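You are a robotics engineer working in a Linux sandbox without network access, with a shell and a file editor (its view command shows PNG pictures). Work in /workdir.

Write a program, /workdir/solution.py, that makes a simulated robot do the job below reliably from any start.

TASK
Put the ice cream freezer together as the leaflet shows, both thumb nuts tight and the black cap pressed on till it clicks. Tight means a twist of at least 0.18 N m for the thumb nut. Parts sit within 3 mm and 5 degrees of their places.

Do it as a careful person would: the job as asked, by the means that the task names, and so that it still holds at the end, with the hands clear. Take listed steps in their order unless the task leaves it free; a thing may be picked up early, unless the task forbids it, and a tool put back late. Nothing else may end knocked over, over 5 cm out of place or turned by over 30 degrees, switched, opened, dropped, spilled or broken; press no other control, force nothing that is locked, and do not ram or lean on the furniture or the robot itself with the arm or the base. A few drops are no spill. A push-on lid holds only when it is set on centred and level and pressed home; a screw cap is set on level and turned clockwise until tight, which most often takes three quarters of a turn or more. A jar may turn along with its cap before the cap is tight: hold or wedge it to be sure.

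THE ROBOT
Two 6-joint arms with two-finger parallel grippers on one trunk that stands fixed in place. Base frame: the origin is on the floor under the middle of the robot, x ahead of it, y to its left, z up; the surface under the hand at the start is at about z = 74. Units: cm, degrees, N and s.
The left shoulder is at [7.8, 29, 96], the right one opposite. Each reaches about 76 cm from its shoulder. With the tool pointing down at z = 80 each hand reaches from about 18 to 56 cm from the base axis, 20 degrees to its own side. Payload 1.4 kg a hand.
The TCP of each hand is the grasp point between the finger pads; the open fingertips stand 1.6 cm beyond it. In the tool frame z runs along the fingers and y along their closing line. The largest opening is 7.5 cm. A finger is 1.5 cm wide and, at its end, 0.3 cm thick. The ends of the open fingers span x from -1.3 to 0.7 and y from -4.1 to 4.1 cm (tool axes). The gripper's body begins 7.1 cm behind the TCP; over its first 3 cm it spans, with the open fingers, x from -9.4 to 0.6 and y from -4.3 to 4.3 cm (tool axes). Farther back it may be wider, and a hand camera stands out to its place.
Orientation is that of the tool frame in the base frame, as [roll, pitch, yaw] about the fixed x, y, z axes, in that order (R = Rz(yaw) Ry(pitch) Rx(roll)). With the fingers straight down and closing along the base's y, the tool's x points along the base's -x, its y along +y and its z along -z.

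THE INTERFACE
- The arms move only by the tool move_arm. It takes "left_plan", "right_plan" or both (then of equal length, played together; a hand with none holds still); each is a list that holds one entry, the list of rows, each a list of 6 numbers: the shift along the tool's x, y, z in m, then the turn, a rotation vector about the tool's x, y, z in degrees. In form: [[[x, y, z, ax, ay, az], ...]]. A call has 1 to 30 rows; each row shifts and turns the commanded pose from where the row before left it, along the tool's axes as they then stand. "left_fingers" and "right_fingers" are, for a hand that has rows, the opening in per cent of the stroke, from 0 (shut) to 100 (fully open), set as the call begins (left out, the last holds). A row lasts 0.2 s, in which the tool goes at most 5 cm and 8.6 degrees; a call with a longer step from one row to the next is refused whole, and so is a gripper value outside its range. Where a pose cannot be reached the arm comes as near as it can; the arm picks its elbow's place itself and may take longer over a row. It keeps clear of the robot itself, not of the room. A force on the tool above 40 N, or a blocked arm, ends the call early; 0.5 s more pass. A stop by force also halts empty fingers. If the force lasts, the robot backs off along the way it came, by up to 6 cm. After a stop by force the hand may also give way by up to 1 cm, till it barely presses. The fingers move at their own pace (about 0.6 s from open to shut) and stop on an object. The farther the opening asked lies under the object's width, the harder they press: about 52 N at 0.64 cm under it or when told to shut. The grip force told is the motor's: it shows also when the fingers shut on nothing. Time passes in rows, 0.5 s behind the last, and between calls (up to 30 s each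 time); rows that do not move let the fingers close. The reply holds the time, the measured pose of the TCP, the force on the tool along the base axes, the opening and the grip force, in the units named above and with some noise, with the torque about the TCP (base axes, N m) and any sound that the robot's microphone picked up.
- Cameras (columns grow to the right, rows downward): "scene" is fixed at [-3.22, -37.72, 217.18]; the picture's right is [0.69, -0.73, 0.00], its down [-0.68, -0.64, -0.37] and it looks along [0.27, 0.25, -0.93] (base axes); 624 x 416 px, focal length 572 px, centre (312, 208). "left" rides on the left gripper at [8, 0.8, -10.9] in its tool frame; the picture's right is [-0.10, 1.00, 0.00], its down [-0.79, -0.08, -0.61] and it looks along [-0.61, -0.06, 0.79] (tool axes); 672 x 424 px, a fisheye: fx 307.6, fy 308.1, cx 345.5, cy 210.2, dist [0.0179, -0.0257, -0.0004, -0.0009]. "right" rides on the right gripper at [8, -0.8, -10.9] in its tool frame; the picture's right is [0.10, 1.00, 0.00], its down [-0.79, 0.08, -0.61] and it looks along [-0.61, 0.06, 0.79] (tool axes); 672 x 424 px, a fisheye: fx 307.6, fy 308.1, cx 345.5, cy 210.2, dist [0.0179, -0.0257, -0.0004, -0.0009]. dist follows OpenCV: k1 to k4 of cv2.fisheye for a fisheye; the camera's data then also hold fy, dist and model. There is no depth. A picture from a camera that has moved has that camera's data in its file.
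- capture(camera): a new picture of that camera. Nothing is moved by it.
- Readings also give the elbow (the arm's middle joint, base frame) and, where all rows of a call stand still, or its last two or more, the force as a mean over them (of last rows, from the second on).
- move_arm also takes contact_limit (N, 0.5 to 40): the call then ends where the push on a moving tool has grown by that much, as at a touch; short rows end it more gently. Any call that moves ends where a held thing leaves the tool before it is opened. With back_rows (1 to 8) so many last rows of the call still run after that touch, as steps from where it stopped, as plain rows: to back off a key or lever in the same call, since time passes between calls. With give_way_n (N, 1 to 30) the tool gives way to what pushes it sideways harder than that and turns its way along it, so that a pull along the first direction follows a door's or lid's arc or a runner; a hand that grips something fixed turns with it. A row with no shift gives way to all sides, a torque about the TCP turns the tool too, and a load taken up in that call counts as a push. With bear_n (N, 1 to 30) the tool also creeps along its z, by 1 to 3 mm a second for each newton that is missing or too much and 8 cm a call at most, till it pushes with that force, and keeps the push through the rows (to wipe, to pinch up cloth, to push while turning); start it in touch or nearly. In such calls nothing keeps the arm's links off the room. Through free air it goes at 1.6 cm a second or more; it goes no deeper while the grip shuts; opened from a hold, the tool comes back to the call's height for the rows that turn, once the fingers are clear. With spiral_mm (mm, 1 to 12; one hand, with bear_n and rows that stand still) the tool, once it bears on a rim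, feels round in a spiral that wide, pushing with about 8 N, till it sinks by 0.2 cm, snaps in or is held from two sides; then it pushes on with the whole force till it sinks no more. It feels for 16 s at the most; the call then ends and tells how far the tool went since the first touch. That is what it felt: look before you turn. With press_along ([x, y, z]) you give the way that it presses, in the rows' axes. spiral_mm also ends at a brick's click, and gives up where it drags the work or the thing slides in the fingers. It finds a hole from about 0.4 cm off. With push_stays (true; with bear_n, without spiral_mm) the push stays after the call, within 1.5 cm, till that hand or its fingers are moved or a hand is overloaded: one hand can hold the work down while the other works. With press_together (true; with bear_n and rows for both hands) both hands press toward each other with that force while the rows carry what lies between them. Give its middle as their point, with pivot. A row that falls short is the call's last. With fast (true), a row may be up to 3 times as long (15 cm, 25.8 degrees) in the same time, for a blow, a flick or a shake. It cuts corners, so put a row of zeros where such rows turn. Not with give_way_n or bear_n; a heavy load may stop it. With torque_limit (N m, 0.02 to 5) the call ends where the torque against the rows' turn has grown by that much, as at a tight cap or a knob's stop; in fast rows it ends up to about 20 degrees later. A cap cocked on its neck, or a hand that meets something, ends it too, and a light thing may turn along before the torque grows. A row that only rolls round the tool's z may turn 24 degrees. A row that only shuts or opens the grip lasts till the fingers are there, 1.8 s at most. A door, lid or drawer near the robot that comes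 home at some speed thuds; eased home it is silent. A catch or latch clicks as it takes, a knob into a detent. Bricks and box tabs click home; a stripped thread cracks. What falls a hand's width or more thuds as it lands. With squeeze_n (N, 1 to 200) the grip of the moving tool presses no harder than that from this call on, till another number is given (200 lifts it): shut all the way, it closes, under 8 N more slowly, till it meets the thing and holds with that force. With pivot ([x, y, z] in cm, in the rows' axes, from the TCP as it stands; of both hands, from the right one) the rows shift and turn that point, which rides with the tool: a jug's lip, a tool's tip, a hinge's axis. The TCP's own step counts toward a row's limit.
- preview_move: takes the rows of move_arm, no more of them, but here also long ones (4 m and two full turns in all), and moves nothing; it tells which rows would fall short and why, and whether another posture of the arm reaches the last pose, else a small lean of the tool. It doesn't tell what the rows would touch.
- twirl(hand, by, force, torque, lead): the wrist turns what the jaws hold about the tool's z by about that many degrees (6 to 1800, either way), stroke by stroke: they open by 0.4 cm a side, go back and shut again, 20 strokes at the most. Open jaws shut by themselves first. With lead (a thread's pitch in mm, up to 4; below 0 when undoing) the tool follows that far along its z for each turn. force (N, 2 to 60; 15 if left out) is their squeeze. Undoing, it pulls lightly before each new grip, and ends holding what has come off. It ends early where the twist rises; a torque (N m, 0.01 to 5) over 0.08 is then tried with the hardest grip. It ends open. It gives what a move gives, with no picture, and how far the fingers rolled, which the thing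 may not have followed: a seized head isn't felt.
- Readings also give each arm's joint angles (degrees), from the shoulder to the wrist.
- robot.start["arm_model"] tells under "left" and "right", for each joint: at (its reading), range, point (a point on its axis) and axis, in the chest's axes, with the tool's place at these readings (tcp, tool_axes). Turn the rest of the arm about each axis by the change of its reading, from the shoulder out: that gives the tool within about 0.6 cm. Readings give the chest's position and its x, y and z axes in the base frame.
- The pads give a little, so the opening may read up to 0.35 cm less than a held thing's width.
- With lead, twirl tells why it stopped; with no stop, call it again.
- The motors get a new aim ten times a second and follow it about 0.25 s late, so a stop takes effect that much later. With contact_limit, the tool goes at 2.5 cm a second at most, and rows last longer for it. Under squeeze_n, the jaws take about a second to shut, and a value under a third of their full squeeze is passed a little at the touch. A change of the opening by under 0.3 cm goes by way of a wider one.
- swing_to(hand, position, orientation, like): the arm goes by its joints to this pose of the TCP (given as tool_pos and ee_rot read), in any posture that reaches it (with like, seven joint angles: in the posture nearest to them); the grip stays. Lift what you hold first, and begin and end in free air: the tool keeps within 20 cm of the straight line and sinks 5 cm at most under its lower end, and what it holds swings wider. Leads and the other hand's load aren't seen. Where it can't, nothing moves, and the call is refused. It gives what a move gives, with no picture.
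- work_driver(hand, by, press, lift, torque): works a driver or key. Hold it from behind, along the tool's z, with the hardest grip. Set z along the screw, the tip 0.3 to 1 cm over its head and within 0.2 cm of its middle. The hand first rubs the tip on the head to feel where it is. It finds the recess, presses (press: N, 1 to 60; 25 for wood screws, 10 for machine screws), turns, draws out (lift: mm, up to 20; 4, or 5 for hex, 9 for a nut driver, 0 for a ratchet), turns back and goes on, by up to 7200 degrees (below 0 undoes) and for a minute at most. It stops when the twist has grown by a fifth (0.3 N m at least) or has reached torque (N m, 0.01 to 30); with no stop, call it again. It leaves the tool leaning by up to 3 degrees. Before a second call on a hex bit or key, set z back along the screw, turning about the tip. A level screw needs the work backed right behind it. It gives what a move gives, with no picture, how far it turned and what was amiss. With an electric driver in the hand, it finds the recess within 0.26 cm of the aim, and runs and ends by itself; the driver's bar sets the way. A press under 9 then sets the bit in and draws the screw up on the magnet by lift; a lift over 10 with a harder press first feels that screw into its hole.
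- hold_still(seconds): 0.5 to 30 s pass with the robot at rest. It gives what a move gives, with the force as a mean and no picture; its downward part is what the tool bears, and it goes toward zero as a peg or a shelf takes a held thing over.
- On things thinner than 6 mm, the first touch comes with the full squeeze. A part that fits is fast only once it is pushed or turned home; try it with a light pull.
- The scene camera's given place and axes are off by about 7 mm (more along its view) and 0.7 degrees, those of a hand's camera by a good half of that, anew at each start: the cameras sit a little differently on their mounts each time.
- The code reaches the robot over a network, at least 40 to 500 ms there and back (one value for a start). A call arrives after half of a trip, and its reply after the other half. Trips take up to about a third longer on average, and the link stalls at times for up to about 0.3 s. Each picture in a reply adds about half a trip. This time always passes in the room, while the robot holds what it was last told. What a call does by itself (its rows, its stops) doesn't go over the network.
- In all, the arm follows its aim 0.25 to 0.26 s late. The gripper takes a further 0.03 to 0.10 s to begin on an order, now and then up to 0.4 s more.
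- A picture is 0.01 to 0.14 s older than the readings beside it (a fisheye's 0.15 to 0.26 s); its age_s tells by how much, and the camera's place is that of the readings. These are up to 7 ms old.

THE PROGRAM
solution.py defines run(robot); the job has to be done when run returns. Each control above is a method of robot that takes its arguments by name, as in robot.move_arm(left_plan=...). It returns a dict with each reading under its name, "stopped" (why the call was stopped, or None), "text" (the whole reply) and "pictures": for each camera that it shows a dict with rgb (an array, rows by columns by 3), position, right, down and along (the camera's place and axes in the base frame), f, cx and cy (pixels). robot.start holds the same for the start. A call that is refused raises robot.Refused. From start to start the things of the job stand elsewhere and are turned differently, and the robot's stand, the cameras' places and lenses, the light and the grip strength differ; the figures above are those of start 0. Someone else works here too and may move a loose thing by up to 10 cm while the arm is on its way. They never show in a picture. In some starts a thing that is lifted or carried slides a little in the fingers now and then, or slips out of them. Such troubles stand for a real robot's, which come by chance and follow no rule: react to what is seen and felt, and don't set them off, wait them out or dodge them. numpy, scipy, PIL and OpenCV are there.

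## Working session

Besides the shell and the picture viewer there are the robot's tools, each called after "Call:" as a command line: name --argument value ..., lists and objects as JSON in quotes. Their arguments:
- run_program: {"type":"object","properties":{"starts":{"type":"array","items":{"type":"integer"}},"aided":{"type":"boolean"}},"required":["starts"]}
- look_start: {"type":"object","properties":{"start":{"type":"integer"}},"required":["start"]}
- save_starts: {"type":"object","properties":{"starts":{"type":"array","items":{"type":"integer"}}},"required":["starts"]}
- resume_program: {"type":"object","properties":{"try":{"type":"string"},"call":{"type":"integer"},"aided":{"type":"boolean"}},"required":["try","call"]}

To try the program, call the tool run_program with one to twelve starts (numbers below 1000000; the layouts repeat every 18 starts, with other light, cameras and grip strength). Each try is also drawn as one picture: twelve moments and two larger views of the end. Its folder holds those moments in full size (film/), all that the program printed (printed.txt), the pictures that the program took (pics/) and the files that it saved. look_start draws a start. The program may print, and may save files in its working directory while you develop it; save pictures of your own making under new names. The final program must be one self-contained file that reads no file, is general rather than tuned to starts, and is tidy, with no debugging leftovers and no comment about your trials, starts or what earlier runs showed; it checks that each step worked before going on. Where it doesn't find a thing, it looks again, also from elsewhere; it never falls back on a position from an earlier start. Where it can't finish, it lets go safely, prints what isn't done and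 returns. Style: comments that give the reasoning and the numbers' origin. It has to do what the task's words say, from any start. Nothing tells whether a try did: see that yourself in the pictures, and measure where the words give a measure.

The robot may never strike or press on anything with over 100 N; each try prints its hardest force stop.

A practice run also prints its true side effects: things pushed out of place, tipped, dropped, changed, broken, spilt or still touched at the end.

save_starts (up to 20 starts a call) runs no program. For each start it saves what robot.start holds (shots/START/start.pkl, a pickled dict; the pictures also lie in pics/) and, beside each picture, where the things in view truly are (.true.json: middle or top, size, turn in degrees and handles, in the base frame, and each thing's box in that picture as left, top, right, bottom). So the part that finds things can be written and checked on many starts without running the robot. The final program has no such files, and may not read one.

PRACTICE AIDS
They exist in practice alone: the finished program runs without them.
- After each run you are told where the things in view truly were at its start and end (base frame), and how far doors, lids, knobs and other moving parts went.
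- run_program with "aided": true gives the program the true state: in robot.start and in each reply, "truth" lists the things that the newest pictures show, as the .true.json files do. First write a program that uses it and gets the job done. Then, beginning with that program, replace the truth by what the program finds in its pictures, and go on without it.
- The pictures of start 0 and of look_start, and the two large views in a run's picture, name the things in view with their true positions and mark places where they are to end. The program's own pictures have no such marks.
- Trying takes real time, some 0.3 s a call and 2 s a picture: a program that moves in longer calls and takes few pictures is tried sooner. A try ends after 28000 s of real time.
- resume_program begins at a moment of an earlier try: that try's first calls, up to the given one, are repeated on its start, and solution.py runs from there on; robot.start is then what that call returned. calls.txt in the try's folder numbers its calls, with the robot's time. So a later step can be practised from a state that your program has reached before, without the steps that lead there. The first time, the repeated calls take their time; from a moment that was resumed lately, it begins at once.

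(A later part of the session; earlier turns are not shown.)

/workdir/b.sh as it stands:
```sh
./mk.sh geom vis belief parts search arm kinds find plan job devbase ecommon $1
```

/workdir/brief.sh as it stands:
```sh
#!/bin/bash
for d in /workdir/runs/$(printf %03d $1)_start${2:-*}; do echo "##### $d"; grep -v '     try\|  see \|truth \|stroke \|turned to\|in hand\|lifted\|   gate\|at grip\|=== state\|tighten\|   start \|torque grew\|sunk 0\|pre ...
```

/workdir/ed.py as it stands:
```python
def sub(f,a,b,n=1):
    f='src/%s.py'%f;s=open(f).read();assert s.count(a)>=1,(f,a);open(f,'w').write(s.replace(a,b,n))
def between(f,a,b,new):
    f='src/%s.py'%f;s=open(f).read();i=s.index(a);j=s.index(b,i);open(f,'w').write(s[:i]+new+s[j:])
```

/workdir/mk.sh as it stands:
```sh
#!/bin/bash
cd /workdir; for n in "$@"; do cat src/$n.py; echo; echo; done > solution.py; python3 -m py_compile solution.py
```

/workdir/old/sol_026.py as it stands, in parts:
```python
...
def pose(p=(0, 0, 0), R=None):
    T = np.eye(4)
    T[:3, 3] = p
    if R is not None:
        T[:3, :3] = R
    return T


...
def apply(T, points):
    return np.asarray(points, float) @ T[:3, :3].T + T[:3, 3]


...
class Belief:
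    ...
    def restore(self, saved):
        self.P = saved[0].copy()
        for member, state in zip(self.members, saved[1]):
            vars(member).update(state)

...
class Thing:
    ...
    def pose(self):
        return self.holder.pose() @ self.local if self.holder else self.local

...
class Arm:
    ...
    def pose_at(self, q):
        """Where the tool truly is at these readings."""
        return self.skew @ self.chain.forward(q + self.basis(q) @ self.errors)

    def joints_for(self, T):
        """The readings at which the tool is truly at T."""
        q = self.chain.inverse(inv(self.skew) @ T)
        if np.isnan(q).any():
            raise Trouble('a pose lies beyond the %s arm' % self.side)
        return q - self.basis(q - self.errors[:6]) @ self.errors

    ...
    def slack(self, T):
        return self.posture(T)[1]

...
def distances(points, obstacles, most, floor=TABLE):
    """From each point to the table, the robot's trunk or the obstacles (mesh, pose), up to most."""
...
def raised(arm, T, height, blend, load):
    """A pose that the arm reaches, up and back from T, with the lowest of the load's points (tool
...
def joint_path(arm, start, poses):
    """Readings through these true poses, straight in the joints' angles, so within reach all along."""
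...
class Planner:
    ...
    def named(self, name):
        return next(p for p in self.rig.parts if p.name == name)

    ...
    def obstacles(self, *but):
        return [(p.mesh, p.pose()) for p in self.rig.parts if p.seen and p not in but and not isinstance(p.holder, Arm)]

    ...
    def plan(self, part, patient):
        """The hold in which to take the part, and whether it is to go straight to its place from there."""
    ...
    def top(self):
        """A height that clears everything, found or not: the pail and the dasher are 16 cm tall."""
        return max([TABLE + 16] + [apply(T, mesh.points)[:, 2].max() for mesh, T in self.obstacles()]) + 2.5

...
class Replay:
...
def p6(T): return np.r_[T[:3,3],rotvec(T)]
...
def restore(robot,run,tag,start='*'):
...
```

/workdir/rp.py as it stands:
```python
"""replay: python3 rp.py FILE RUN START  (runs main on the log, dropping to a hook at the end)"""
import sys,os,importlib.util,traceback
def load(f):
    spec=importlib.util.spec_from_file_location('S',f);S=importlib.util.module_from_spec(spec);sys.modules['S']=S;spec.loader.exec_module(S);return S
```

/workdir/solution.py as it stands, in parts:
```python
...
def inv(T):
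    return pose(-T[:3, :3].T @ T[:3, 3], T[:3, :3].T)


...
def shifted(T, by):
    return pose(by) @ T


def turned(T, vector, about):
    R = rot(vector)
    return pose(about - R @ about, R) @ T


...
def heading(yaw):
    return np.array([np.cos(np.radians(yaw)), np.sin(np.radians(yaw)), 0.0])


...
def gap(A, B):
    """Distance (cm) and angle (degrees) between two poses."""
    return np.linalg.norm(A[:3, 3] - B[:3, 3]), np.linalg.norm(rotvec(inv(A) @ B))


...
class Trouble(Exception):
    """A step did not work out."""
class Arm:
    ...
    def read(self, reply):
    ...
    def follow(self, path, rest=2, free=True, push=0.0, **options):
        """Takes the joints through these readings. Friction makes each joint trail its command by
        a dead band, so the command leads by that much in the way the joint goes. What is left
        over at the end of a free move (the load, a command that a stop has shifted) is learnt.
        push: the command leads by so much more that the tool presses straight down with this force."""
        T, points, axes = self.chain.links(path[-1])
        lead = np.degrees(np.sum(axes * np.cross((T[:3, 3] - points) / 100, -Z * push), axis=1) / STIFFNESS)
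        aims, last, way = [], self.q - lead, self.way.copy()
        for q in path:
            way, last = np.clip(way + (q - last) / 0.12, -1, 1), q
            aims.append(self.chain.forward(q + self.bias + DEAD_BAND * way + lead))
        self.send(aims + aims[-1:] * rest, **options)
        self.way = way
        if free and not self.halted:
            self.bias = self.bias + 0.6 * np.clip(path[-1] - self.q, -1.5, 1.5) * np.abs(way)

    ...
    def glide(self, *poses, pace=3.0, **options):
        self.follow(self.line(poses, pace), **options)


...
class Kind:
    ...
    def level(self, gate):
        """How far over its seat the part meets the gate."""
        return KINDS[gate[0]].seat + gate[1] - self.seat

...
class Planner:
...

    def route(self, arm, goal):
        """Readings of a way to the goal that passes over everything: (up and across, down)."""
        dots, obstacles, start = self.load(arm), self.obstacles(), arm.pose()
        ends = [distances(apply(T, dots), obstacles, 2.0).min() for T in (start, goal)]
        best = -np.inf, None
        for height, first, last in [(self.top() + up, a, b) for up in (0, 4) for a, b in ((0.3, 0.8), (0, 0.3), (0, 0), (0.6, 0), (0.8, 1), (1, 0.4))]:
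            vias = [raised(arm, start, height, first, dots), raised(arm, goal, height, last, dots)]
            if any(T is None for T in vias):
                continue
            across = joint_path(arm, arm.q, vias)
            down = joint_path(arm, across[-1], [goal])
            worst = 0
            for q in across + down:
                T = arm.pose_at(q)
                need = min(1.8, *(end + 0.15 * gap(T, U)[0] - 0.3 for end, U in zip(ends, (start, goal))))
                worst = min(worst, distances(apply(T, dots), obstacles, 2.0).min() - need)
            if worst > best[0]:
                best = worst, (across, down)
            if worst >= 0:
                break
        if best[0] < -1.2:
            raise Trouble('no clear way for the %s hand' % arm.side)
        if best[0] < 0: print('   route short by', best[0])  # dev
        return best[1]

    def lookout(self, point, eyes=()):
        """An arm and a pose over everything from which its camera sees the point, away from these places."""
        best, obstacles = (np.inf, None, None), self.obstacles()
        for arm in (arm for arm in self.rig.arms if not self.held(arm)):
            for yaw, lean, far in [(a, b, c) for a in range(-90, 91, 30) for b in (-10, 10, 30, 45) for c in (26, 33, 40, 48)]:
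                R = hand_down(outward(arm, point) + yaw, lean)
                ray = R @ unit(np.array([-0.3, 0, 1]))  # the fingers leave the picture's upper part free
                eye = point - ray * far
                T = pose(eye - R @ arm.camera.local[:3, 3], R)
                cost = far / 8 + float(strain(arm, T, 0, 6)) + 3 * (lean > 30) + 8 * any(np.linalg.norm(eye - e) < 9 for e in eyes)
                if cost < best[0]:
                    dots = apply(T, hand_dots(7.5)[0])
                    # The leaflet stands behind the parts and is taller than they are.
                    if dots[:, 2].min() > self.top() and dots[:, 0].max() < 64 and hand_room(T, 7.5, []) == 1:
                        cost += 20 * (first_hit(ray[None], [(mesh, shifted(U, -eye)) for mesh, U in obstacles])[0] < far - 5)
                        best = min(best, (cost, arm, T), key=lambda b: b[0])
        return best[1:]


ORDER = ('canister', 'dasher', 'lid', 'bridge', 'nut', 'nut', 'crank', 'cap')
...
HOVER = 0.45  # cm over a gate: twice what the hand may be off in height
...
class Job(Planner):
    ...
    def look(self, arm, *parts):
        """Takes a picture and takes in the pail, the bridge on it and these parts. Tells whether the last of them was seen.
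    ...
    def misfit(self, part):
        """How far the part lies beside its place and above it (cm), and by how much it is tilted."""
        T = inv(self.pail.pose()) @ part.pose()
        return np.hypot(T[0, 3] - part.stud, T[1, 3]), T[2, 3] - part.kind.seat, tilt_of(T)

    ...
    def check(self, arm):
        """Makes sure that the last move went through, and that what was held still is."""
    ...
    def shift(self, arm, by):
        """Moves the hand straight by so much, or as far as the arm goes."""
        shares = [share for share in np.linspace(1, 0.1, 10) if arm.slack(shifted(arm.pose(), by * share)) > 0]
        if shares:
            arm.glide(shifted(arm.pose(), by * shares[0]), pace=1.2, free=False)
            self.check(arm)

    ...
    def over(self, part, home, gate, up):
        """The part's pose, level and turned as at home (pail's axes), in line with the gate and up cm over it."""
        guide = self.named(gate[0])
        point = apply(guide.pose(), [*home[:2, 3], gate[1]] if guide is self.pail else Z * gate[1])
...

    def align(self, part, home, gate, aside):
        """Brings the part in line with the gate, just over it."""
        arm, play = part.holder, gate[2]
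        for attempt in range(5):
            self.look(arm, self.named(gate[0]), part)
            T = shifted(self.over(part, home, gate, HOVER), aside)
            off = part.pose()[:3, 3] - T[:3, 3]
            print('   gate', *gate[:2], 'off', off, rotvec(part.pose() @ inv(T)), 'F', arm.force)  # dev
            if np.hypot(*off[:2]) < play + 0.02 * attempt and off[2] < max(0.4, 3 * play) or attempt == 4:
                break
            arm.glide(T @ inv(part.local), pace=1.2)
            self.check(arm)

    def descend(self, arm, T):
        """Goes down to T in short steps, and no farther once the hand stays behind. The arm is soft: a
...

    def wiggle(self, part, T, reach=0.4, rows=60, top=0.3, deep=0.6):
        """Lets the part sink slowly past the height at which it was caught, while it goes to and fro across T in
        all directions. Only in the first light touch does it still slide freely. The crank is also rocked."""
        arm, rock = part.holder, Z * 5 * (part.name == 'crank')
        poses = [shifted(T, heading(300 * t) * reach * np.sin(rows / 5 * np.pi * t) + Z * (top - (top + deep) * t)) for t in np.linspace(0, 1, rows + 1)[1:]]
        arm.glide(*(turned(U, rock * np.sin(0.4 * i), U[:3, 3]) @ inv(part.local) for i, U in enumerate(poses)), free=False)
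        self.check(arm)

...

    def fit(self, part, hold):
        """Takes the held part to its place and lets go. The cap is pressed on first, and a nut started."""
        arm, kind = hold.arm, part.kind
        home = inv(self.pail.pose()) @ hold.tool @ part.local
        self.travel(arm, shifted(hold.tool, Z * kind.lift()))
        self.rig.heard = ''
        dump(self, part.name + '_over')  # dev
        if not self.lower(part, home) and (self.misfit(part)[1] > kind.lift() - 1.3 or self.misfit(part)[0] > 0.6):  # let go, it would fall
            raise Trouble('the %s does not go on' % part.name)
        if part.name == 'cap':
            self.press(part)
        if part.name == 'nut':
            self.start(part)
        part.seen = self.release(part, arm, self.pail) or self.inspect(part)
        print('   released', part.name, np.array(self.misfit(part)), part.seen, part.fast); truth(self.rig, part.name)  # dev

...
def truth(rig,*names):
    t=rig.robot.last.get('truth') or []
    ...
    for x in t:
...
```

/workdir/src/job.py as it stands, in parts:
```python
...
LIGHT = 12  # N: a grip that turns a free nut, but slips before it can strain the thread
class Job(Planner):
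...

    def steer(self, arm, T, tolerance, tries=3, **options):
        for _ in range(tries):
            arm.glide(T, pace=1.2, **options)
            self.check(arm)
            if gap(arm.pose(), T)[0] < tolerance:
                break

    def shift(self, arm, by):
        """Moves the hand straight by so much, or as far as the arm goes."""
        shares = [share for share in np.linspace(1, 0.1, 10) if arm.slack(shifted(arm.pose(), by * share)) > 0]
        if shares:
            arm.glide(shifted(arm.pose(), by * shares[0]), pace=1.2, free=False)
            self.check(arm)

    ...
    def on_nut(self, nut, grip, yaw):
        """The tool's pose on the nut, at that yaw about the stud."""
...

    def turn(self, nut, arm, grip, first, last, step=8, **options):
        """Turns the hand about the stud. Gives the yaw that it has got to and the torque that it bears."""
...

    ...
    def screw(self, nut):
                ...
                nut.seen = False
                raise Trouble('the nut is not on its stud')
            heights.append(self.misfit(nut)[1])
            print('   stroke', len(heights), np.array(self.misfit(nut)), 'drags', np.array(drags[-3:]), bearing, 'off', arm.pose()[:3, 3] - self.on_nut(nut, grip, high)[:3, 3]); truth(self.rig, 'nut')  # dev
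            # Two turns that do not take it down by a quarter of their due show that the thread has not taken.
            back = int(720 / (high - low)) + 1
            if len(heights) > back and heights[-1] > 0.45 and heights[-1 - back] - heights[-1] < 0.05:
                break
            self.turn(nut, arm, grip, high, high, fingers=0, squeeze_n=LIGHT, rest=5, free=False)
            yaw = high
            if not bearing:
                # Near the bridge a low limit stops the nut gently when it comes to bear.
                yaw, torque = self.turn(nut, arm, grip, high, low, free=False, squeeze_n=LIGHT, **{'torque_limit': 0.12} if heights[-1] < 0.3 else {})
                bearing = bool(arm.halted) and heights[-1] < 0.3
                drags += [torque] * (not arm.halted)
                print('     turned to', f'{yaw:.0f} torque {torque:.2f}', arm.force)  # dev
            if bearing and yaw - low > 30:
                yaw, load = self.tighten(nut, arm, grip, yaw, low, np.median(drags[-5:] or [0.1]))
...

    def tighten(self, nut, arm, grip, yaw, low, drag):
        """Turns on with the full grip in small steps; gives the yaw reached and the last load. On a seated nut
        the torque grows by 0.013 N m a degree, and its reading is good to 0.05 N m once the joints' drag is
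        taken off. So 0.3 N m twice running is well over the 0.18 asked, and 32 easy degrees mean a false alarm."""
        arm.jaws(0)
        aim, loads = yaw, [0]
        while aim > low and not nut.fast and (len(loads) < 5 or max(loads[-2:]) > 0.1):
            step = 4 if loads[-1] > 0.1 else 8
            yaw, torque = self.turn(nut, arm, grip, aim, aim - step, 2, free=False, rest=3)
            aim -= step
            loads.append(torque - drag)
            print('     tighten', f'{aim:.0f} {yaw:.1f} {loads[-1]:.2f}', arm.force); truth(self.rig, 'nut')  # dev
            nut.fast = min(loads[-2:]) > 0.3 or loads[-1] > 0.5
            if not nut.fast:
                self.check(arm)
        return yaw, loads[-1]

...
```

```bash
cd /workdir && cat > t37.py <<'E'
from rp import load
S=load('old/sol_026.py');import numpy as np,pickle,glob
mx=np.zeros(6)
for f in sorted(glob.glob('runs/02[346]_start*/state_*.pkl')):
    if '026_start8/state_cap' in f: continue
    for m in pickle.load(open(f,'rb'))['members']:
        if 'bias' in m:
            if (np.abs(m['bias'])>1.8).any(): print(f,m['bias'])
            mx=np.maximum(mx,np.abs(m['bias']))
print(mx)
R=S.Replay(26,8);R.start=R.log[812][2]
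job=S.restore(R,26,'cap7',8);arm=job.rig.left;cap=job.named('cap')
print(S.p6(arm.pose()),arm.slack(arm.pose()),arm.q,arm.chain.low,arm.chain.high)
dots=job.load(arm);obs=job.obstacles()
print('end',S.distances(S.apply(arm.pose(),dots),obs,2.0).min())
for b in (0,0.3,0.6,0.8,1):
    U=S.raised(arm,arm.pose(),job.top(),b,dots)
    if U is None: print(b,None);continue
    print(b,S.p6(U),[round(S.distances(S.apply(arm.pose_at(q),dots),obs,2.0).min(),1) for q in S.joint_path(arm,arm.q,[U])])
hold,_=job.plan(cap,True)
for far in (3,4,5):
  G=hold.tool@S.pose(-S.Z*far);print('goal',S.p6(G),S.distances(S.apply(G,dots),obs,2.0).min())
  for b in (0,0.3,0.8,1):
    U=S.raised(arm,G,job.top(),b,dots)
    if U is None: print(b,None);continue
    print(b,S.p6(U),[round(float(S.distances(S.apply(arm.pose_at(q),dots),obs,2.0).min()),1) for q in S.joint_path(arm,arm.joints_for(U),[G])])
E
python3 t37.py 2>&1 | cut -c1-260 | sed 's/np.float64//g'
```

```text
runs/023_start2/state_crank6.pkl [-0.22  0.47 -1.82 -0.55  0.09  0.09]
runs/023_start2/state_crank_over.pkl [-0.22  0.47 -1.82 -0.55  0.09  0.09]
runs/024_start4/state_nut5.pkl [ 0.06 -1.45  2.23 -1.24  0.14 -0.76]
runs/026_start8/state_nut5.pkl [ 0.11  0.55 -2.35  1.1  -0.04  0.08]
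[0.59 1.61 2.35 1.66 0.96 1.34]
[ 43.13  32.5   77.   -43.69 153.2   11.69] 47.63810480764021 [ -1.65  30.54 117.32  14.11 103.12  28.  ] [-148.  -88.    2.  -88.    2. -118.] [173. 118. 175.  88. 178. 118.]
end 0.774340489191248
0 [ 43.13  32.5   97.8  -43.69 153.2   11.69] [(0.4), (0.1), (0.1), (0.0), (0.5), (1.3), (2.0), (2.0), (2.0)]
0.3 [ 41.26  31.03  97.8  -43.69 153.2   11.69] [(0.4), (0.1), (0.1), (0.1), (0.4), (1.0), (1.7), (2.0), (2.0)]
0.6 [ 39.3   29.49  97.8  -43.69 153.2   11.69] [(0.4), (0.1), (0.2), (0.2), (0.5), (1.0), (2.0), (2.0), (2.0)]
0.8 [ 37.95  28.42  97.8  -43.69 153.2   11.69] [(0.4), (0.1), (0.1), (0.1), (0.1), (0.6), (1.4), (2.0), (2.0), (2.0)]
1 [ 36.55  27.33  97.8  -43.69 153.2   11.69] [(0.4), (0.1), (0.1), (0.1), (0.1), (0.8), (2.0), (2.0), (2.0), (2.0)]
goal [ 40.21  31.22  78.87 -42.98 154.76   7.63] 1.4376819902672597
0 [ 40.21  31.22  97.73 -42.98 154.76   7.63] [2.0, 2.0, 2.0, 1.7, 1.1, 0.9, 0.9, 1.1, 1.4]
0.3 [ 38.52  30.21  97.73 -42.98 154.76   7.63] [2.0, 2.0, 2.0, 1.7, 1.3, 1.2, 1.0, 1.1, 1.4]
0.8 [ 35.58  28.42  97.73 -42.98 154.76   7.63] [2.0, 2.0, 2.0, 2.0, 1.9, 1.5, 1.3, 1.2, 1.4]
1 [ 34.35  27.68  97.73 -42.98 154.76   7.63] [2.0, 2.0, 2.0, 2.0, 2.0, 1.5, 1.3, 1.2, 1.4]
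goal [ 39.91  31.05  79.81 -42.98 154.76   7.63] 1.59566841431508
0 [ 39.91  31.05  97.73 -42.98 154.76   7.63] [2.0, 2.0, 2.0, 1.8, 1.4, 1.2, 1.1, 1.2, 1.6]
0.3 [ 38.32  30.08  97.73 -42.98 154.76   7.63] [2.0, 2.0, 2.0, 2.0, 1.6, 1.4, 1.4, 1.3, 1.6]
0.8 [ 35.52  28.39  97.73 -42.98 154.76   7.63] [2.0, 2.0, 2.0, 2.0, 2.0, 1.7, 1.5, 1.4, 1.6]
1 [ 34.35  27.68  97.73 -42.98 154.76   7.63] [2.0, 2.0, 2.0, 2.0, 2.0, 1.8, 1.5, 1.4, 1.6]
goal [ 39.62  30.87  80.75 -42.98 154.76   7.63] 1.7945764701902345
0 [ 39.62  30.87  97.73 -42.98 154.76   7.63] [2.0, 2.0, 2.0, 1.8, 1.5, 1.6, 1.4, 1.8]
0.3 [ 38.11  29.95  97.73 -42.98 154.76   7.63] [2.0, 2.0, 2.0, 2.0, 1.8, 1.7, 1.5, 1.8]
0.8 [ 35.46  28.35  97.73 -42.98 154.76   7.63] [2.0, 2.0, 2.0, 2.0, 2.0, 1.8, 1.6, 1.8]
1 [ 34.35  27.68  97.73 -42.98 154.76   7.63] [2.0, 2.0, 2.0, 2.0, 2.0, 1.8, 1.7, 1.8]
```

```bash
cd /workdir && python3 - <<'E'
from ed import *
sub('arm',"            self.bias = self.bias + 0.6 * np.clip(path[-1] - self.q, -1.5, 1.5) * np.abs(way)",
"""            # Loads account for 2 degrees at most. More would come from a touch, and press ever harder.
            self.bias = np.clip(self.bias + 0.6 * np.clip(path[-1] - self.q, -1.5, 1.5) * np.abs(way), -2.2, 2.2)""")
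sub('job',"""            arm.glide(T @ inv(part.local), pace=1.2)
            self.check(arm)

    def descend""","""            if off[2] < -HOVER - 0.2:  # it may be beside the gate
                self.shift(arm, -Z * off[2])
            arm.glide(T @ inv(part.local), pace=1.2)
            self.check(arm)

    def descend""")
between('job',"    def wiggle(self","    def fit(",'''    def wiggle(self, part, T, reach):
        """Lets the part sink slowly past T, where it was caught, while it goes to and fro in all directions:
        only in the first light touch does it slide freely. The crank is also rocked, to find the square."""
        arm, rock = part.holder, Z * 5 * (part.name == 'crank')
        poses = [shifted(T, heading(300 * t) * reach * np.sin(12 * np.pi * t) + Z * (0.3 - 0.9 * t)) for t in np.arange(1, 61) / 60]
        arm.glide(*(turned(U, rock * np.sin(np.radians(24 * i)), U[:3, 3]) @ inv(part.local) for i, U in enumerate(poses)), free=False)
        self.check(arm)

    def sink(self, part, home, gate, aside, depth, within):
        """Lets the part down through the gate, aiming at that depth over its seat. Tells whether it got
        within so much of the seat. Where it is caught it is wiggled, for as long as that takes it deeper."""
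        arm, kind, caught = part.holder, part.kind, np.inf

        def at(height):
            return shifted(self.over(part, home, gate, height - kind.level(gate)), aside)

        def lies():
            self.look(arm, part)
            print('   sunk', np.array(self.misfit(part)), 'F', arm.force); truth(self.rig, part.name)  # dev
            return self.misfit(part)[:2]

        for _ in range(3):
            self.descend(arm, at(depth) @ inv(part.local))
            beside, height = lies()
            if height < within or height > caught - 0.2 or beside > 1.0 + gate[2]:
                break
            caught = height
            self.wiggle(part, at(caught), 0.4 if caught > kind.level(kind.gates[0]) - 0.3 else 0.6)
            beside, height = lies()
            print('     wiggled from', caught, 'to', height)  # dev
            if height > max(within, caught - 0.2):
                break
        return height < within and beside < 0.6 + gate[2]

    def lower(self, part, home):
        """Takes the part through its gates to its seat, and tells whether it got there. The pictures may be
        off by as much as a gate has play, so each new dip goes a little farther to one side or another."""
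        kind = part.kind
        within = {'nut': 0.72, 'cap': 0.5}.get(part.name, 0.2)  # a nut's thread takes 0.6 cm up, the cap's catch 0.3 cm
        stops = [(kind.level(gate) + HOVER, kind.level(gate) + HOVER + 0.6) for gate in kind.gates[1:]] + [(within - 0.6, within)]
        for attempt in range(7):
            aside = heading(137.5 * attempt) * 0.03 * attempt  # the golden angle spreads the dips evenly
            for gate, stop in zip(kind.gates, stops):
                if gate is kind.gates[-1] or self.misfit(part)[1] > stop[1]:
                    self.align(part, home, gate, aside)
                    if not self.sink(part, home, gate, aside, *stop):
                        break
            else:
                return True
        return False

''')
between('plan',"    def route(self","    def lookout(",'''    def route(self, arm, goal):
        """Readings of a way to the goal that passes over everything: (up and across, down). A hand that
        cannot go up, as from under one of the pail's ears, first steps aside."""
        dots, obstacles, start = self.load(arm), self.obstacles(), arm.pose()

        def room(T):
            return distances(apply(T, dots), obstacles, 2.0).min()

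        ends, best = [(room(T), T) for T in (start, goal)], (-np.inf, None)
        sides = [T for way in range(0, 360, 45) if arm.slack(T := shifted(start, 3 * heading(way) + Z)) > 0]
        for steps in ([], sorted(sides, key=room)[-1:]):
            for height, first, last in [(self.top() + up, a, b) for up in (0, 4) for a, b in ((0.3, 0.8), (0, 0.3), (0, 0), (0.6, 0), (0.8, 1), (1, 0.4))]:
                vias = [*steps, raised(arm, [start, *steps][-1], height, first, dots), raised(arm, goal, height, last, dots)]
                if best[0] >= 0 or any(T is None for T in vias):
                    continue
                across = joint_path(arm, arm.q, vias)
                down = joint_path(arm, across[-1], [goal])
                # The room asked for grows from what there is at either end to 1.8 cm.
                spare = min(room(T) - min(1.8, *(end + 0.15 * gap(T, U)[0] - 0.3 for end, U in ends)) for T in map(arm.pose_at, across + down))
                best = max(best, (spare, (across, down)), key=lambda b: b[0])
            if best[0] > -1.2:
                if best[0] < 0: print('   route short by', best[0])  # dev
                return best[1]
        raise Trouble('no clear way for the %s hand' % arm.side)

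''')
sub('plan',"                if best[0] >= 0 or any(T is None for T in vias):","                if any(T is None for T in vias):")
sub('plan',"""key=lambda b: b[0])
            if best[0] > -1.2:""","""key=lambda b: b[0])
                if spare >= 0:
                    break
            if best[0] > -1.2:""")
E
./b.sh m1; cat > t37.py <<'E'
from rp import load
S=load('solution.py');import numpy as np,pickle,glob
R=S.Replay(26,8);R.start=R.log[812][2]
job=S.restore(R,26,'cap7',8);arm=job.rig.left;cap=job.named('cap')
hold,_=job.plan(cap,True)
a,d=job.route(arm,hold.tool@S.pose(-S.Z*4));print(len(a),len(d),[S.p6(arm.pose_at(q))[:3] for q in a[:4]])
E
python3 t37.py; grep -n "held thing" -B3 -A3 runs/026_start8/dbg.txt | cut -c1-220 | head -40; sed -n '/^PICK bridge/,/^FIT bridge/p' runs/026_start1/dbg.txt | cut -c1-200
```

```text
   route short by -0.1380359796008408
13 9 [array([43.16, 33.99, 77.5 ]), array([43.13, 35.5 , 78.  ]), array([43.26, 35.06, 80.16]), array([43.23, 34.62, 82.35])]
247-   stroke 14 [0.02 0.06 0.4 ] drags [0.07 0.08 0.14] False off [-0.07 -0.17 -0.13]
248-      truth thumb nut [35.9, 2.9, 74.7] -105.0 0 [74.0, 75.5]
249-      truth thumb nut [46.6, 26.0, 89.8] 78.0 0 [89.1, 90.6]
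250:   # 249 move_arm stopped in row 15 (left hand): the held thing left the tool; the commanded pose is now the measured one {'stopped in row 15 (left hand)': 'the held thing left the tool; the commanded pose is now the
251-     turned to 367 torque -0.10 [-3.3  0.1 -0.3]
252-     tighten 359 360.0 -0.02 [ 1.5 -1.  -0.3]
253-      truth thumb nut [35.9, 2.9, 74.7] -105.0 0 [74.0, 75.5]
--
265-   stroke 15 [0.01 0.05 0.41] drags [0.07 0.08 0.14] False off [-0.16  0.89  0.54]
266-      truth thumb nut [35.9, 2.9, 74.7] -105.0 0 [74.0, 75.5]
267-      truth thumb nut [46.6, 26.0, 89.8] 64.0 0 [89.1, 90.6]
268:   # 260 move_arm stopped in row 6 (left hand): the held thing left the tool; the commanded pose is now the measured one {'stopped in row 6 (left hand)': 'the held thing left the tool; the commanded pose is now the m
269-     turned to 441 torque 0.01 [-0.6  0.   0.3]
270-     tighten 433 433.7 0.09 [-5.4  3.4 -1.8]
271-      truth thumb nut [35.9, 2.9, 74.7] -105.0 0 [74.0, 75.5]
PICK bridge right cost 5.0 lean 40 [ 54.94 -18.8   76.56]
  see 94 right pail 214:0.96/1.8, bridge 204:1.00/2.3, nut 33:0.98/4.0, nut 24:0.88/2.5, crank 125:0.96/1.6, cap 23:0.97/1.0
  see 96 right pail 86:0.99/1.0, bridge 327:0.87/1.8
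  see 98 right pail 75:0.89/1.1, bridge 336:0.84/1.6
at grip right # 101 true [ 54.83 -18.88  76.45] err [-0.14 -0.01 -0.11] [-0.03  0.3  -0.17] F [ 1.  -0.5 -0.2] [0.01 0.09 0.  ] w 5.0 0.1
the bridge left the fingers
   # 104 move_arm stopped in row 1 (right hand): the held thing left the tool; the commanded pose is now the measured one {'stopped in row 1 (right hand)': 'the held thing left the tool; the commanded
     try bridge 0.62 2 [ 56.23   5.69  74.    -0.    -0.   117.69] -> 0.00 [0.55]
     try bridge 0.54 2 [ 56.23 -12.77  74.     0.     0.    69.23] -> 0.00 [0.55 0.   0.61]
     try bridge 0.52 0 [ 54.69 -19.69  75.2   -0.     0.    76.15] -> 0.89 [0.98 0.81 0.  ]
  survey 0 missing []
PICK bridge right cost 4.8 lean 40 [ 54.25 -18.99  76.55]
  see 110 right pail 220:0.97/0.6, bridge 212:0.99/0.9, nut 33:0.94/0.7, nut 24:0.93/1.0, crank 125:0.94/0.6, cap 23:0.95/0.6
  see 112 right pail 94:0.96/1.1, bridge 315:0.90/1.8
  see 114 right pail 77:0.95/0.8, bridge 336:0.83/1.6
at grip right # 115 true [ 54.32 -18.97  76.56] err [-0.    0.02  0.01] [ 0.17 -0.02  0.09] F [-9.2 -0.1  2.6] [0.05 0.07 0.06] w 5.07 0.1
  see 118 right pail 57:0.88/1.2, bridge 291:0.86/0.1
lifted right # 118 true [ 53.81 -19.13  78.12]  F [ 0.4 -0.8 -3.8] [ 0.04 -0.04  0.03] w 2.94 55.9
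   in hand moved [ 0.02  0.02  0.01 -0.08  0.02  0.1 ]
      truth bridge [55.6, -14.6, 77.0] -108.0 2 [76.3, 77.8]
FIT bridge cost 2.7 lean 40
```

```bash
cd /workdir && sed -n '236,300p' runs/026_start8/dbg.txt | grep -v '35.9, 2.9' | cut -c1-170; grep -h "tighten" runs/026_start*/dbg.txt | awk '{print $4}' | tr '\n' ' '
```

```text
  see 235 left pail 478:0.93/0.3, bridge 796:0.81/0.5, nut 96:0.97/0.3
   stroke 12 [0.02 0.16 0.44] drags [0.08 0.07 0.07] False off [-0.11 -0.41 -0.07]
      truth thumb nut [46.6, 26.0, 89.9] 45.0 0 [89.2, 90.7]
     turned to 301 torque 0.08 [ 6.  -0.2  1.2]
  see 241 left pail 478:0.93/0.9, bridge 798:0.81/0.3, nut 93:0.97/1.2
   stroke 13 [0.02 0.11 0.5 ] drags [0.07 0.07 0.08] False off [-0.07 -0.39 -0.16]
      truth thumb nut [46.6, 26.0, 89.9] -111.0 0 [89.1, 90.6]
     turned to 301 torque 0.14 [ 3.6 -0.3  0.1]
  see 247 left pail 463:0.92/0.6, bridge 797:0.78/0.3, nut 97:0.99/0.4
   stroke 14 [0.02 0.06 0.4 ] drags [0.07 0.08 0.14] False off [-0.07 -0.17 -0.13]
      truth thumb nut [46.6, 26.0, 89.8] 78.0 0 [89.1, 90.6]
   # 249 move_arm stopped in row 15 (left hand): the held thing left the tool; the commanded pose is now the measured one {'stopped in row 15 (left hand)': 'the held thin
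     turned to 367 torque -0.10 [-3.3  0.1 -0.3]
     tighten 359 360.0 -0.02 [ 1.5 -1.  -0.3]
      truth thumb nut [46.6, 26.0, 89.8] 64.0 0 [89.1, 90.6]
     tighten 351 352.4 -0.03 [2.8 0.1 0.5]
      truth thumb nut [46.6, 26.0, 89.8] 64.0 0 [89.1, 90.6]
     tighten 343 344.5 -0.07 [ 2.7 -0.7 -0.1]
      truth thumb nut [46.6, 26.0, 89.8] 64.0 0 [89.1, 90.6]
     tighten 335 336.9 -0.10 [5.4 0.6 1.3]
      truth thumb nut [46.6, 26.0, 89.8] 64.0 0 [89.1, 90.6]
  see 258 left pail 374:0.95/0.4, bridge 748:0.75/0.5, nut 95:0.97/0.9
   stroke 15 [0.01 0.05 0.41] drags [0.07 0.08 0.14] False off [-0.16  0.89  0.54]
      truth thumb nut [46.6, 26.0, 89.8] 64.0 0 [89.1, 90.6]
   # 260 move_arm stopped in row 6 (left hand): the held thing left the tool; the commanded pose is now the measured one {'stopped in row 6 (left hand)': 'the held thing 
     turned to 441 torque 0.01 [-0.6  0.   0.3]
     tighten 433 433.7 0.09 [-5.4  3.4 -1.8]
      truth thumb nut [46.6, 26.0, 89.8] 64.0 0 [89.1, 90.6]
     tighten 425 425.5 0.05 [-2.7  2.5 -0.2]
      truth thumb nut [46.6, 26.0, 89.8] 64.0 0 [89.1, 90.6]
     tighten 417 417.6 0.05 [-4.   3.5  0.3]
      truth thumb nut [46.6, 25.9, 89.8] 64.0 0 [89.1, 90.6]
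     tighten 409 409.5 0.07 [-4.8  3.2 -1.4]
      truth thumb nut [46.6, 25.9, 89.8] 64.0 0 [89.1, 90.6]
  see 269 left pail 466:0.88/0.8, bridge 798:0.76/0.5, nut 94:0.97/0.4
   stroke 16 [0.01 0.05 0.31] drags [0.07 0.08 0.14] False off [ 0.23 -0.14  0.2 ]
      truth thumb nut [46.6, 25.9, 89.8] 64.0 0 [89.1, 90.6]
   # 271 move_arm stopped in row 3 (left hand): the torque grew by the amount asked; the commanded pose is now the measured one {'stopped in row 3 (left hand)': 'the torq
     turned to 466 torque -0.02 [-0.2 -0.4  0.7]
     tighten 458 459.6 0.24 [-7.  -0.2  0.9]
      truth thumb nut [46.6, 25.9, 89.8] 53.0 0 [89.1, 90.6]
     tighten 454 456.3 0.29 [-4.3 -1.3  0.3]
      truth thumb nut [46.6, 26.0, 89.8] 49.0 0 [89.1, 90.6]
     tighten 450 452.6 0.40 [-7.1 -0.2 -0.1]
      truth thumb nut [46.6, 26.0, 89.8] 46.0 0 [89.1, 90.6]
     tighten 446 449.0 0.47 [-2.8 -1.3  1.7]
      truth thumb nut [46.6, 26.0, 89.8] 42.0 0 [89.1, 90.6]
  see 280 left pail 673:0.85/0.5, bridge 668:0.87/1.2, nut 83:0.97/0.6
0.10 0.14 0.22 0.32 0.35 0.27 0.35 0.39 0.10 0.27 0.32 0.41 0.23 0.27 0.34 0.37 0.23 0.26 0.35 0.44 0.11 0.21 0.22 0.39 0.41 0.14 0.21 0.25 0.31 0.37 0.24 0.27 0.34 0.38 -0.02 -0.03 -0.07 -0.10 0.09 0.05 0.05 0.07 0.24 0.29 0.40 0.47 0.12 0.07 0.20 0.24 0.41 0.50 0.23 0.24 0.28 0.37 0.46 0.06 0.16 0.21 0.39 0.43 
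```

```bash
cd /workdir && python3 - <<'E'
from ed import *
between('job',"    def steer(self","    def shift(",'''    def steer(self, arm, T, tolerance):
        for _ in range(3):
            if gap(arm.pose(), T)[0] > tolerance:
                arm.glide(T, pace=1.2)
                self.check(arm)

''')
sub('job',"""            self.turn(nut, arm, grip, high, high, fingers=0, squeeze_n=LIGHT, rest=5, free=False)
""","""            self.steer(arm, self.on_nut(nut, grip, high), 0.33)
            self.turn(nut, arm, grip, high, high, fingers=0, squeeze_n=LIGHT, rest=5, free=False)
""")
sub('job',"""        while aim > low and not nut.fast and (len(loads) < 5 or max(loads[-2:]) > 0.1):""",
"""        while aim > low and not nut.fast and arm.width > grip.width - 0.5 and (len(loads) < 5 or max(loads[-2:]) > 0.1):""")
sub('job',"nut.fast = min(loads[-2:]) > 0.3 or loads[-1] > 0.5","nut.fast = (min(loads[-2:]) > 0.3 or loads[-1] > 0.5) and arm.width > grip.width - 0.5")
sub('job',"""            if not nut.fast:
                self.check(arm)
        return yaw""","""            if not nut.fast and arm.width > grip.width - 0.5:
                self.check(arm)
        return yaw""")
E
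python3 - <<'E'
import re
s=open('/workdir/src/job.py').read();i=s.index('    def tighten');print(s[i:i+1500])
E
sed -i "s/sunk 0/   sunk /" brief.sh; ./b.sh m1 && cp solution.py old/sol_029.py
```

```text
    def tighten(self, nut, arm, grip, yaw, low, drag):
        """Turns on with the full grip in small steps; gives the yaw reached and the last load. On a seated nut
        the torque grows by 0.013 N m a degree, and its reading is good to 0.05 N m once the joints' drag is
        taken off. So 0.3 N m twice running is well over the 0.18 asked, and 32 easy degrees mean a false alarm."""
        arm.jaws(0)
        aim, loads = yaw, [0]
        while aim > low and not nut.fast and arm.width > grip.width - 0.5 and (len(loads) < 5 or max(loads[-2:]) > 0.1):
            step = 4 if loads[-1] > 0.1 else 8
            yaw, torque = self.turn(nut, arm, grip, aim, aim - step, 2, free=False, rest=3)
            aim -= step
            loads.append(torque - drag)
            print('     tighten', f'{aim:.0f} {yaw:.1f} {loads[-1]:.2f}', arm.force); truth(self.rig, 'nut')  # dev
            nut.fast = (min(loads[-2:]) > 0.3 or loads[-1] > 0.5) and arm.width > grip.width - 0.5
            if not nut.fast and arm.width > grip.width - 0.5:
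                self.check(arm)
        return yaw, loads[-1]

    # The whole job

    def choose_stud(self, nut):
        """Of the free studs, the one that the nut gets to more easily."""
        costs = {}
        for nut.stud in {STUD, -STUD} - {p.stud for p in self.steps if p.home}:
            costs[nut.stud] = min((hold.cost for hold in self.finishes(nut).values()), default=np.inf)
        nut.stud = min(costs, key=costs.get)

    def advance(se
```

Call:
run_program --starts '[10,12,16,17,26,29]' --aided true

```text
start 10: the program ran to its end; ended at 1030 s after 518 calls; force stops 0; side effects: none; picture: runs/029_start10/film.png
truly, at the start (base frame, cm): freezer pail middle [43.9, 15.0, 81.9], turned -177.0 degrees; cream canister middle [63.4, 44.2, 79.6], turned 176.0 degrees; dasher middle [50.7, 40.9, 81.9], turned -10.0 degrees; canister lid middle [29.2, 41.4, 75.2], turned 178.0 degrees; bridge middle [52.5, -18.0, 75.7], turned -91.0 degrees; crank middle [62.5, -5.0, 76.5], turned 55.0 degrees; thumb nut middle [45.9, -13.4, 74.7], turned -44.0 degrees; thumb nut middle [33.9, -26.0, 74.7], turned -35.0 degrees; crank cap middle [31.4, -0.1, 74.9], turned -146.0 degrees; bridge rest middle [52.5, -18.0, 74.6], turned -91.0 degrees
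truly, at the end (base frame, cm): freezer pail middle [43.9, 15.0, 81.9], turned -178.0 degrees; cream canister middle [44.0, 14.9, 80.8], turned 174.0 degrees; canister lid middle [44.0, 14.9, 87.0], turned 128.0 degrees; bridge middle [43.9, 15.0, 88.8], turned -178.0 degrees; crank middle [44.1, 11.9, 91.6], turned -87.0 degrees; thumb nut middle [34.0, 14.6, 89.8], turned -26.0 degrees; thumb nut middle [53.8, 15.4, 89.8], turned -71.0 degrees; crank cap middle [43.9, 15.0, 91.4], turned -111.0 degrees

start 12: the program ran to its end; ended at 1119 s after 562 calls; force stops 0; side effects: none; picture: runs/029_start12/film.png
truly, at the start (base frame, cm): freezer pail middle [47.2, 7.8, 81.9], turned 92.0 degrees; cream canister middle [41.8, 31.2, 79.6], turned -95.0 degrees; dasher middle [28.0, 19.8, 81.9], turned -132.0 degrees; canister lid middle [42.1, 43.6, 75.2], turned -32.0 degrees; bridge middle [42.4, -25.3, 75.7], turned -78.0 degrees; crank middle [31.8, 4.7, 76.5], turned 124.0 degrees; thumb nut middle [26.3, -18.4, 74.7], turned 45.0 degrees; thumb nut middle [54.7, -7.5, 74.7], turned -172.0 degrees; crank cap middle [32.0, -26.7, 74.9], turned -7.0 degrees; bridge rest middle [42.4, -25.3, 74.6], turned -78.0 degrees
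truly, at the end (base frame, cm): freezer pail middle [47.2, 7.8, 81.9], turned 92.0 degrees; cream canister middle [47.1, 7.8, 80.8], turned -131.0 degrees; dasher middle [47.1, 7.8, 83.5], turned -86.0 degrees; canister lid middle [47.1, 7.8, 87.0], turned -77.0 degrees; bridge middle [47.2, 7.7, 88.8], turned -87.0 degrees; crank middle [44.0, 7.6, 91.5], turned -176.0 degrees; thumb nut middle [47.6, -2.1, 89.8], turned -2.0 degrees; thumb nut middle [46.8, 17.7, 89.8], turned 129.0 degrees; crank cap middle [25.6, -30.5, 74.9], turned 0.0 degrees; bridge rest middle [42.4, -25.3, 74.6], turned -78.0 degrees

start 16: the program ran to its end; ended at 959 s after 496 calls; force stops 0; side effects: none; picture: runs/029_start16/film.png
truly, at the start (base frame, cm): freezer pail middle [37.9, 18.1, 81.9], turned -98.0 degrees; cream canister middle [55.6, 38.7, 79.6], turned -4.0 degrees; dasher middle [31.4, 38.1, 81.9], turned 99.0 degrees; canister lid middle [46.8, 56.6, 75.2], turned -91.0 degrees; bridge middle [47.3, -11.3, 75.7], turned -111.0 degrees; crank middle [49.9, 2.8, 76.5], turned 180.0 degrees; thumb nut middle [55.3, 14.3, 74.7], turned 107.0 degrees; thumb nut middle [23.6, 6.0, 74.7], turned -153.0 degrees; crank cap middle [38.8, -14.9, 74.9], turned 89.0 degrees; bridge rest middle [47.3, -11.3, 74.6], turned -111.0 degrees
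truly, at the end (base frame, cm): freezer pail middle [37.8, 18.2, 81.9], turned -98.0 degrees; cream canister middle [37.8, 18.3, 80.8], turned -6.0 degrees; canister lid middle [38.0, 18.2, 87.0], turned -133.0 degrees; bridge middle [37.9, 18.2, 88.8], turned -98.0 degrees; crank middle [35.0, 18.5, 91.7], turned 172.0 degrees; thumb nut middle [39.2, 28.0, 89.8], turned 103.0 degrees; thumb nut middle [36.5, 8.3, 89.8], turned 146.0 degrees; crank cap middle [38.0, 18.1, 91.4], turned 127.0 degrees

start 17: the program ran to its end; ended at 924 s after 486 calls; force stops 0; side effects: none; picture: runs/029_start17/film.png
truly, at the start (base frame, cm): freezer pail middle [46.5, 2.3, 81.9], turned -91.0 degrees; cream canister middle [49.8, 25.9, 79.6], turned 105.0 degrees; dasher middle [34.9, 21.1, 81.9], turned 70.0 degrees; canister lid middle [46.3, 42.8, 75.2], turned -171.0 degrees; bridge middle [56.2, -22.8, 75.7], turned -96.0 degrees; crank middle [38.0, -27.6, 76.5], turned -44.0 degrees; thumb nut middle [31.9, 7.9, 74.7], turned -10.0 degrees; thumb nut middle [31.8, 0.9, 74.7], turned 167.0 degrees; crank cap middle [38.1, -18.8, 74.9], turned 160.0 degrees; bridge rest middle [56.2, -22.8, 74.6], turned -96.0 degrees
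truly, at the end (base frame, cm): freezer pail middle [46.5, 2.3, 81.9], turned -91.0 degrees; cream canister middle [46.6, 2.3, 80.8], turned 68.0 degrees; dasher middle [46.6, 2.3, 83.5], turned 89.0 degrees; canister lid middle [46.6, 2.3, 87.0], turned 143.0 degrees; bridge middle [46.5, 2.4, 88.8], turned -91.0 degrees; crank middle [49.6, 2.3, 91.6], turned -1.0 degrees; thumb nut middle [46.6, 12.2, 89.8], turned -29.0 degrees; thumb nut middle [46.4, -7.6, 89.8], turned 151.0 degrees; crank cap middle [46.6, 2.3, 91.4], turned 169.0 degrees

start 26: the program ran to its end; ended at 1150 s after 590 calls; force stops 0; side effects: none; picture: runs/029_start26/film.png
truly, at the start (base frame, cm): freezer pail middle [53.6, 18.9, 81.9], turned 135.0 degrees; cream canister middle [54.3, 52.6, 79.6], turned 144.0 degrees; dasher middle [31.6, 33.9, 81.9], turned 99.0 degrees; canister lid middle [32.2, 52.2, 75.2], turned 20.0 degrees; bridge middle [55.8, -14.5, 75.7], turned -80.0 degrees; crank middle [30.1, 12.4, 76.5], turned -65.0 degrees; thumb nut middle [35.9, 2.9, 74.7], turned -105.0 degrees; thumb nut middle [46.5, 0.4, 74.7], turned 112.0 degrees; crank cap middle [37.3, -1.5, 74.9], turned 176.0 degrees
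truly, at the end (base frame, cm): freezer pail middle [53.6, 18.9, 81.9], turned 135.0 degrees; cream canister middle [53.8, 18.9, 80.8], turned 113.0 degrees; canister lid middle [53.7, 19.0, 87.0], turned -41.0 degrees; bridge middle [53.7, 19.0, 88.8], turned -45.0 degrees; crank middle [55.7, 21.3, 91.6], turned 49.0 degrees; thumb nut middle [60.6, 11.9, 89.8], turned -172.0 degrees; thumb nut middle [46.7, 26.0, 89.8], turned 47.0 degrees; crank cap middle [53.7, 19.0, 91.4], turned -137.0 degrees

start 29: the program ran to its end; ended at 970 s after 474 calls; force stops 0; side effects: none; picture: runs/029_start29/film.png
truly, at the start (base frame, cm): freezer pail middle [44.1, 21.6, 81.9], turned 78.0 degrees; cream canister middle [69.1, 21.7, 79.6], turned -163.0 degrees; dasher middle [44.4, 45.8, 81.9], turned -25.0 degrees; canister lid middle [57.6, 47.5, 75.2], turned 124.0 degrees; bridge middle [55.8, -8.7, 75.7], turned -90.0 degrees; crank middle [45.8, 2.6, 76.5], turned -12.0 degrees; thumb nut middle [36.6, -14.8, 74.7], turned -136.0 degrees; thumb nut middle [69.5, 11.7, 74.7], turned -113.0 degrees; crank cap middle [46.8, -5.3, 74.9], turned -154.0 degrees
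truly, at the end (base frame, cm): freezer pail middle [44.1, 21.6, 81.9], turned 78.0 degrees; cream canister middle [44.2, 21.6, 80.8], turned -164.0 degrees; canister lid middle [44.3, 21.6, 87.0], turned 101.0 degrees; bridge middle [44.2, 21.7, 88.8], turned -103.0 degrees; crank middle [47.2, 21.0, 91.6], turned -12.0 degrees; thumb nut middle [46.2, 31.3, 89.8], turned -165.0 degrees; thumb nut middle [42.0, 12.0, 89.8], turned 171.0 degrees; crank cap middle [44.2, 21.6, 91.4], turned -123.0 degrees
```

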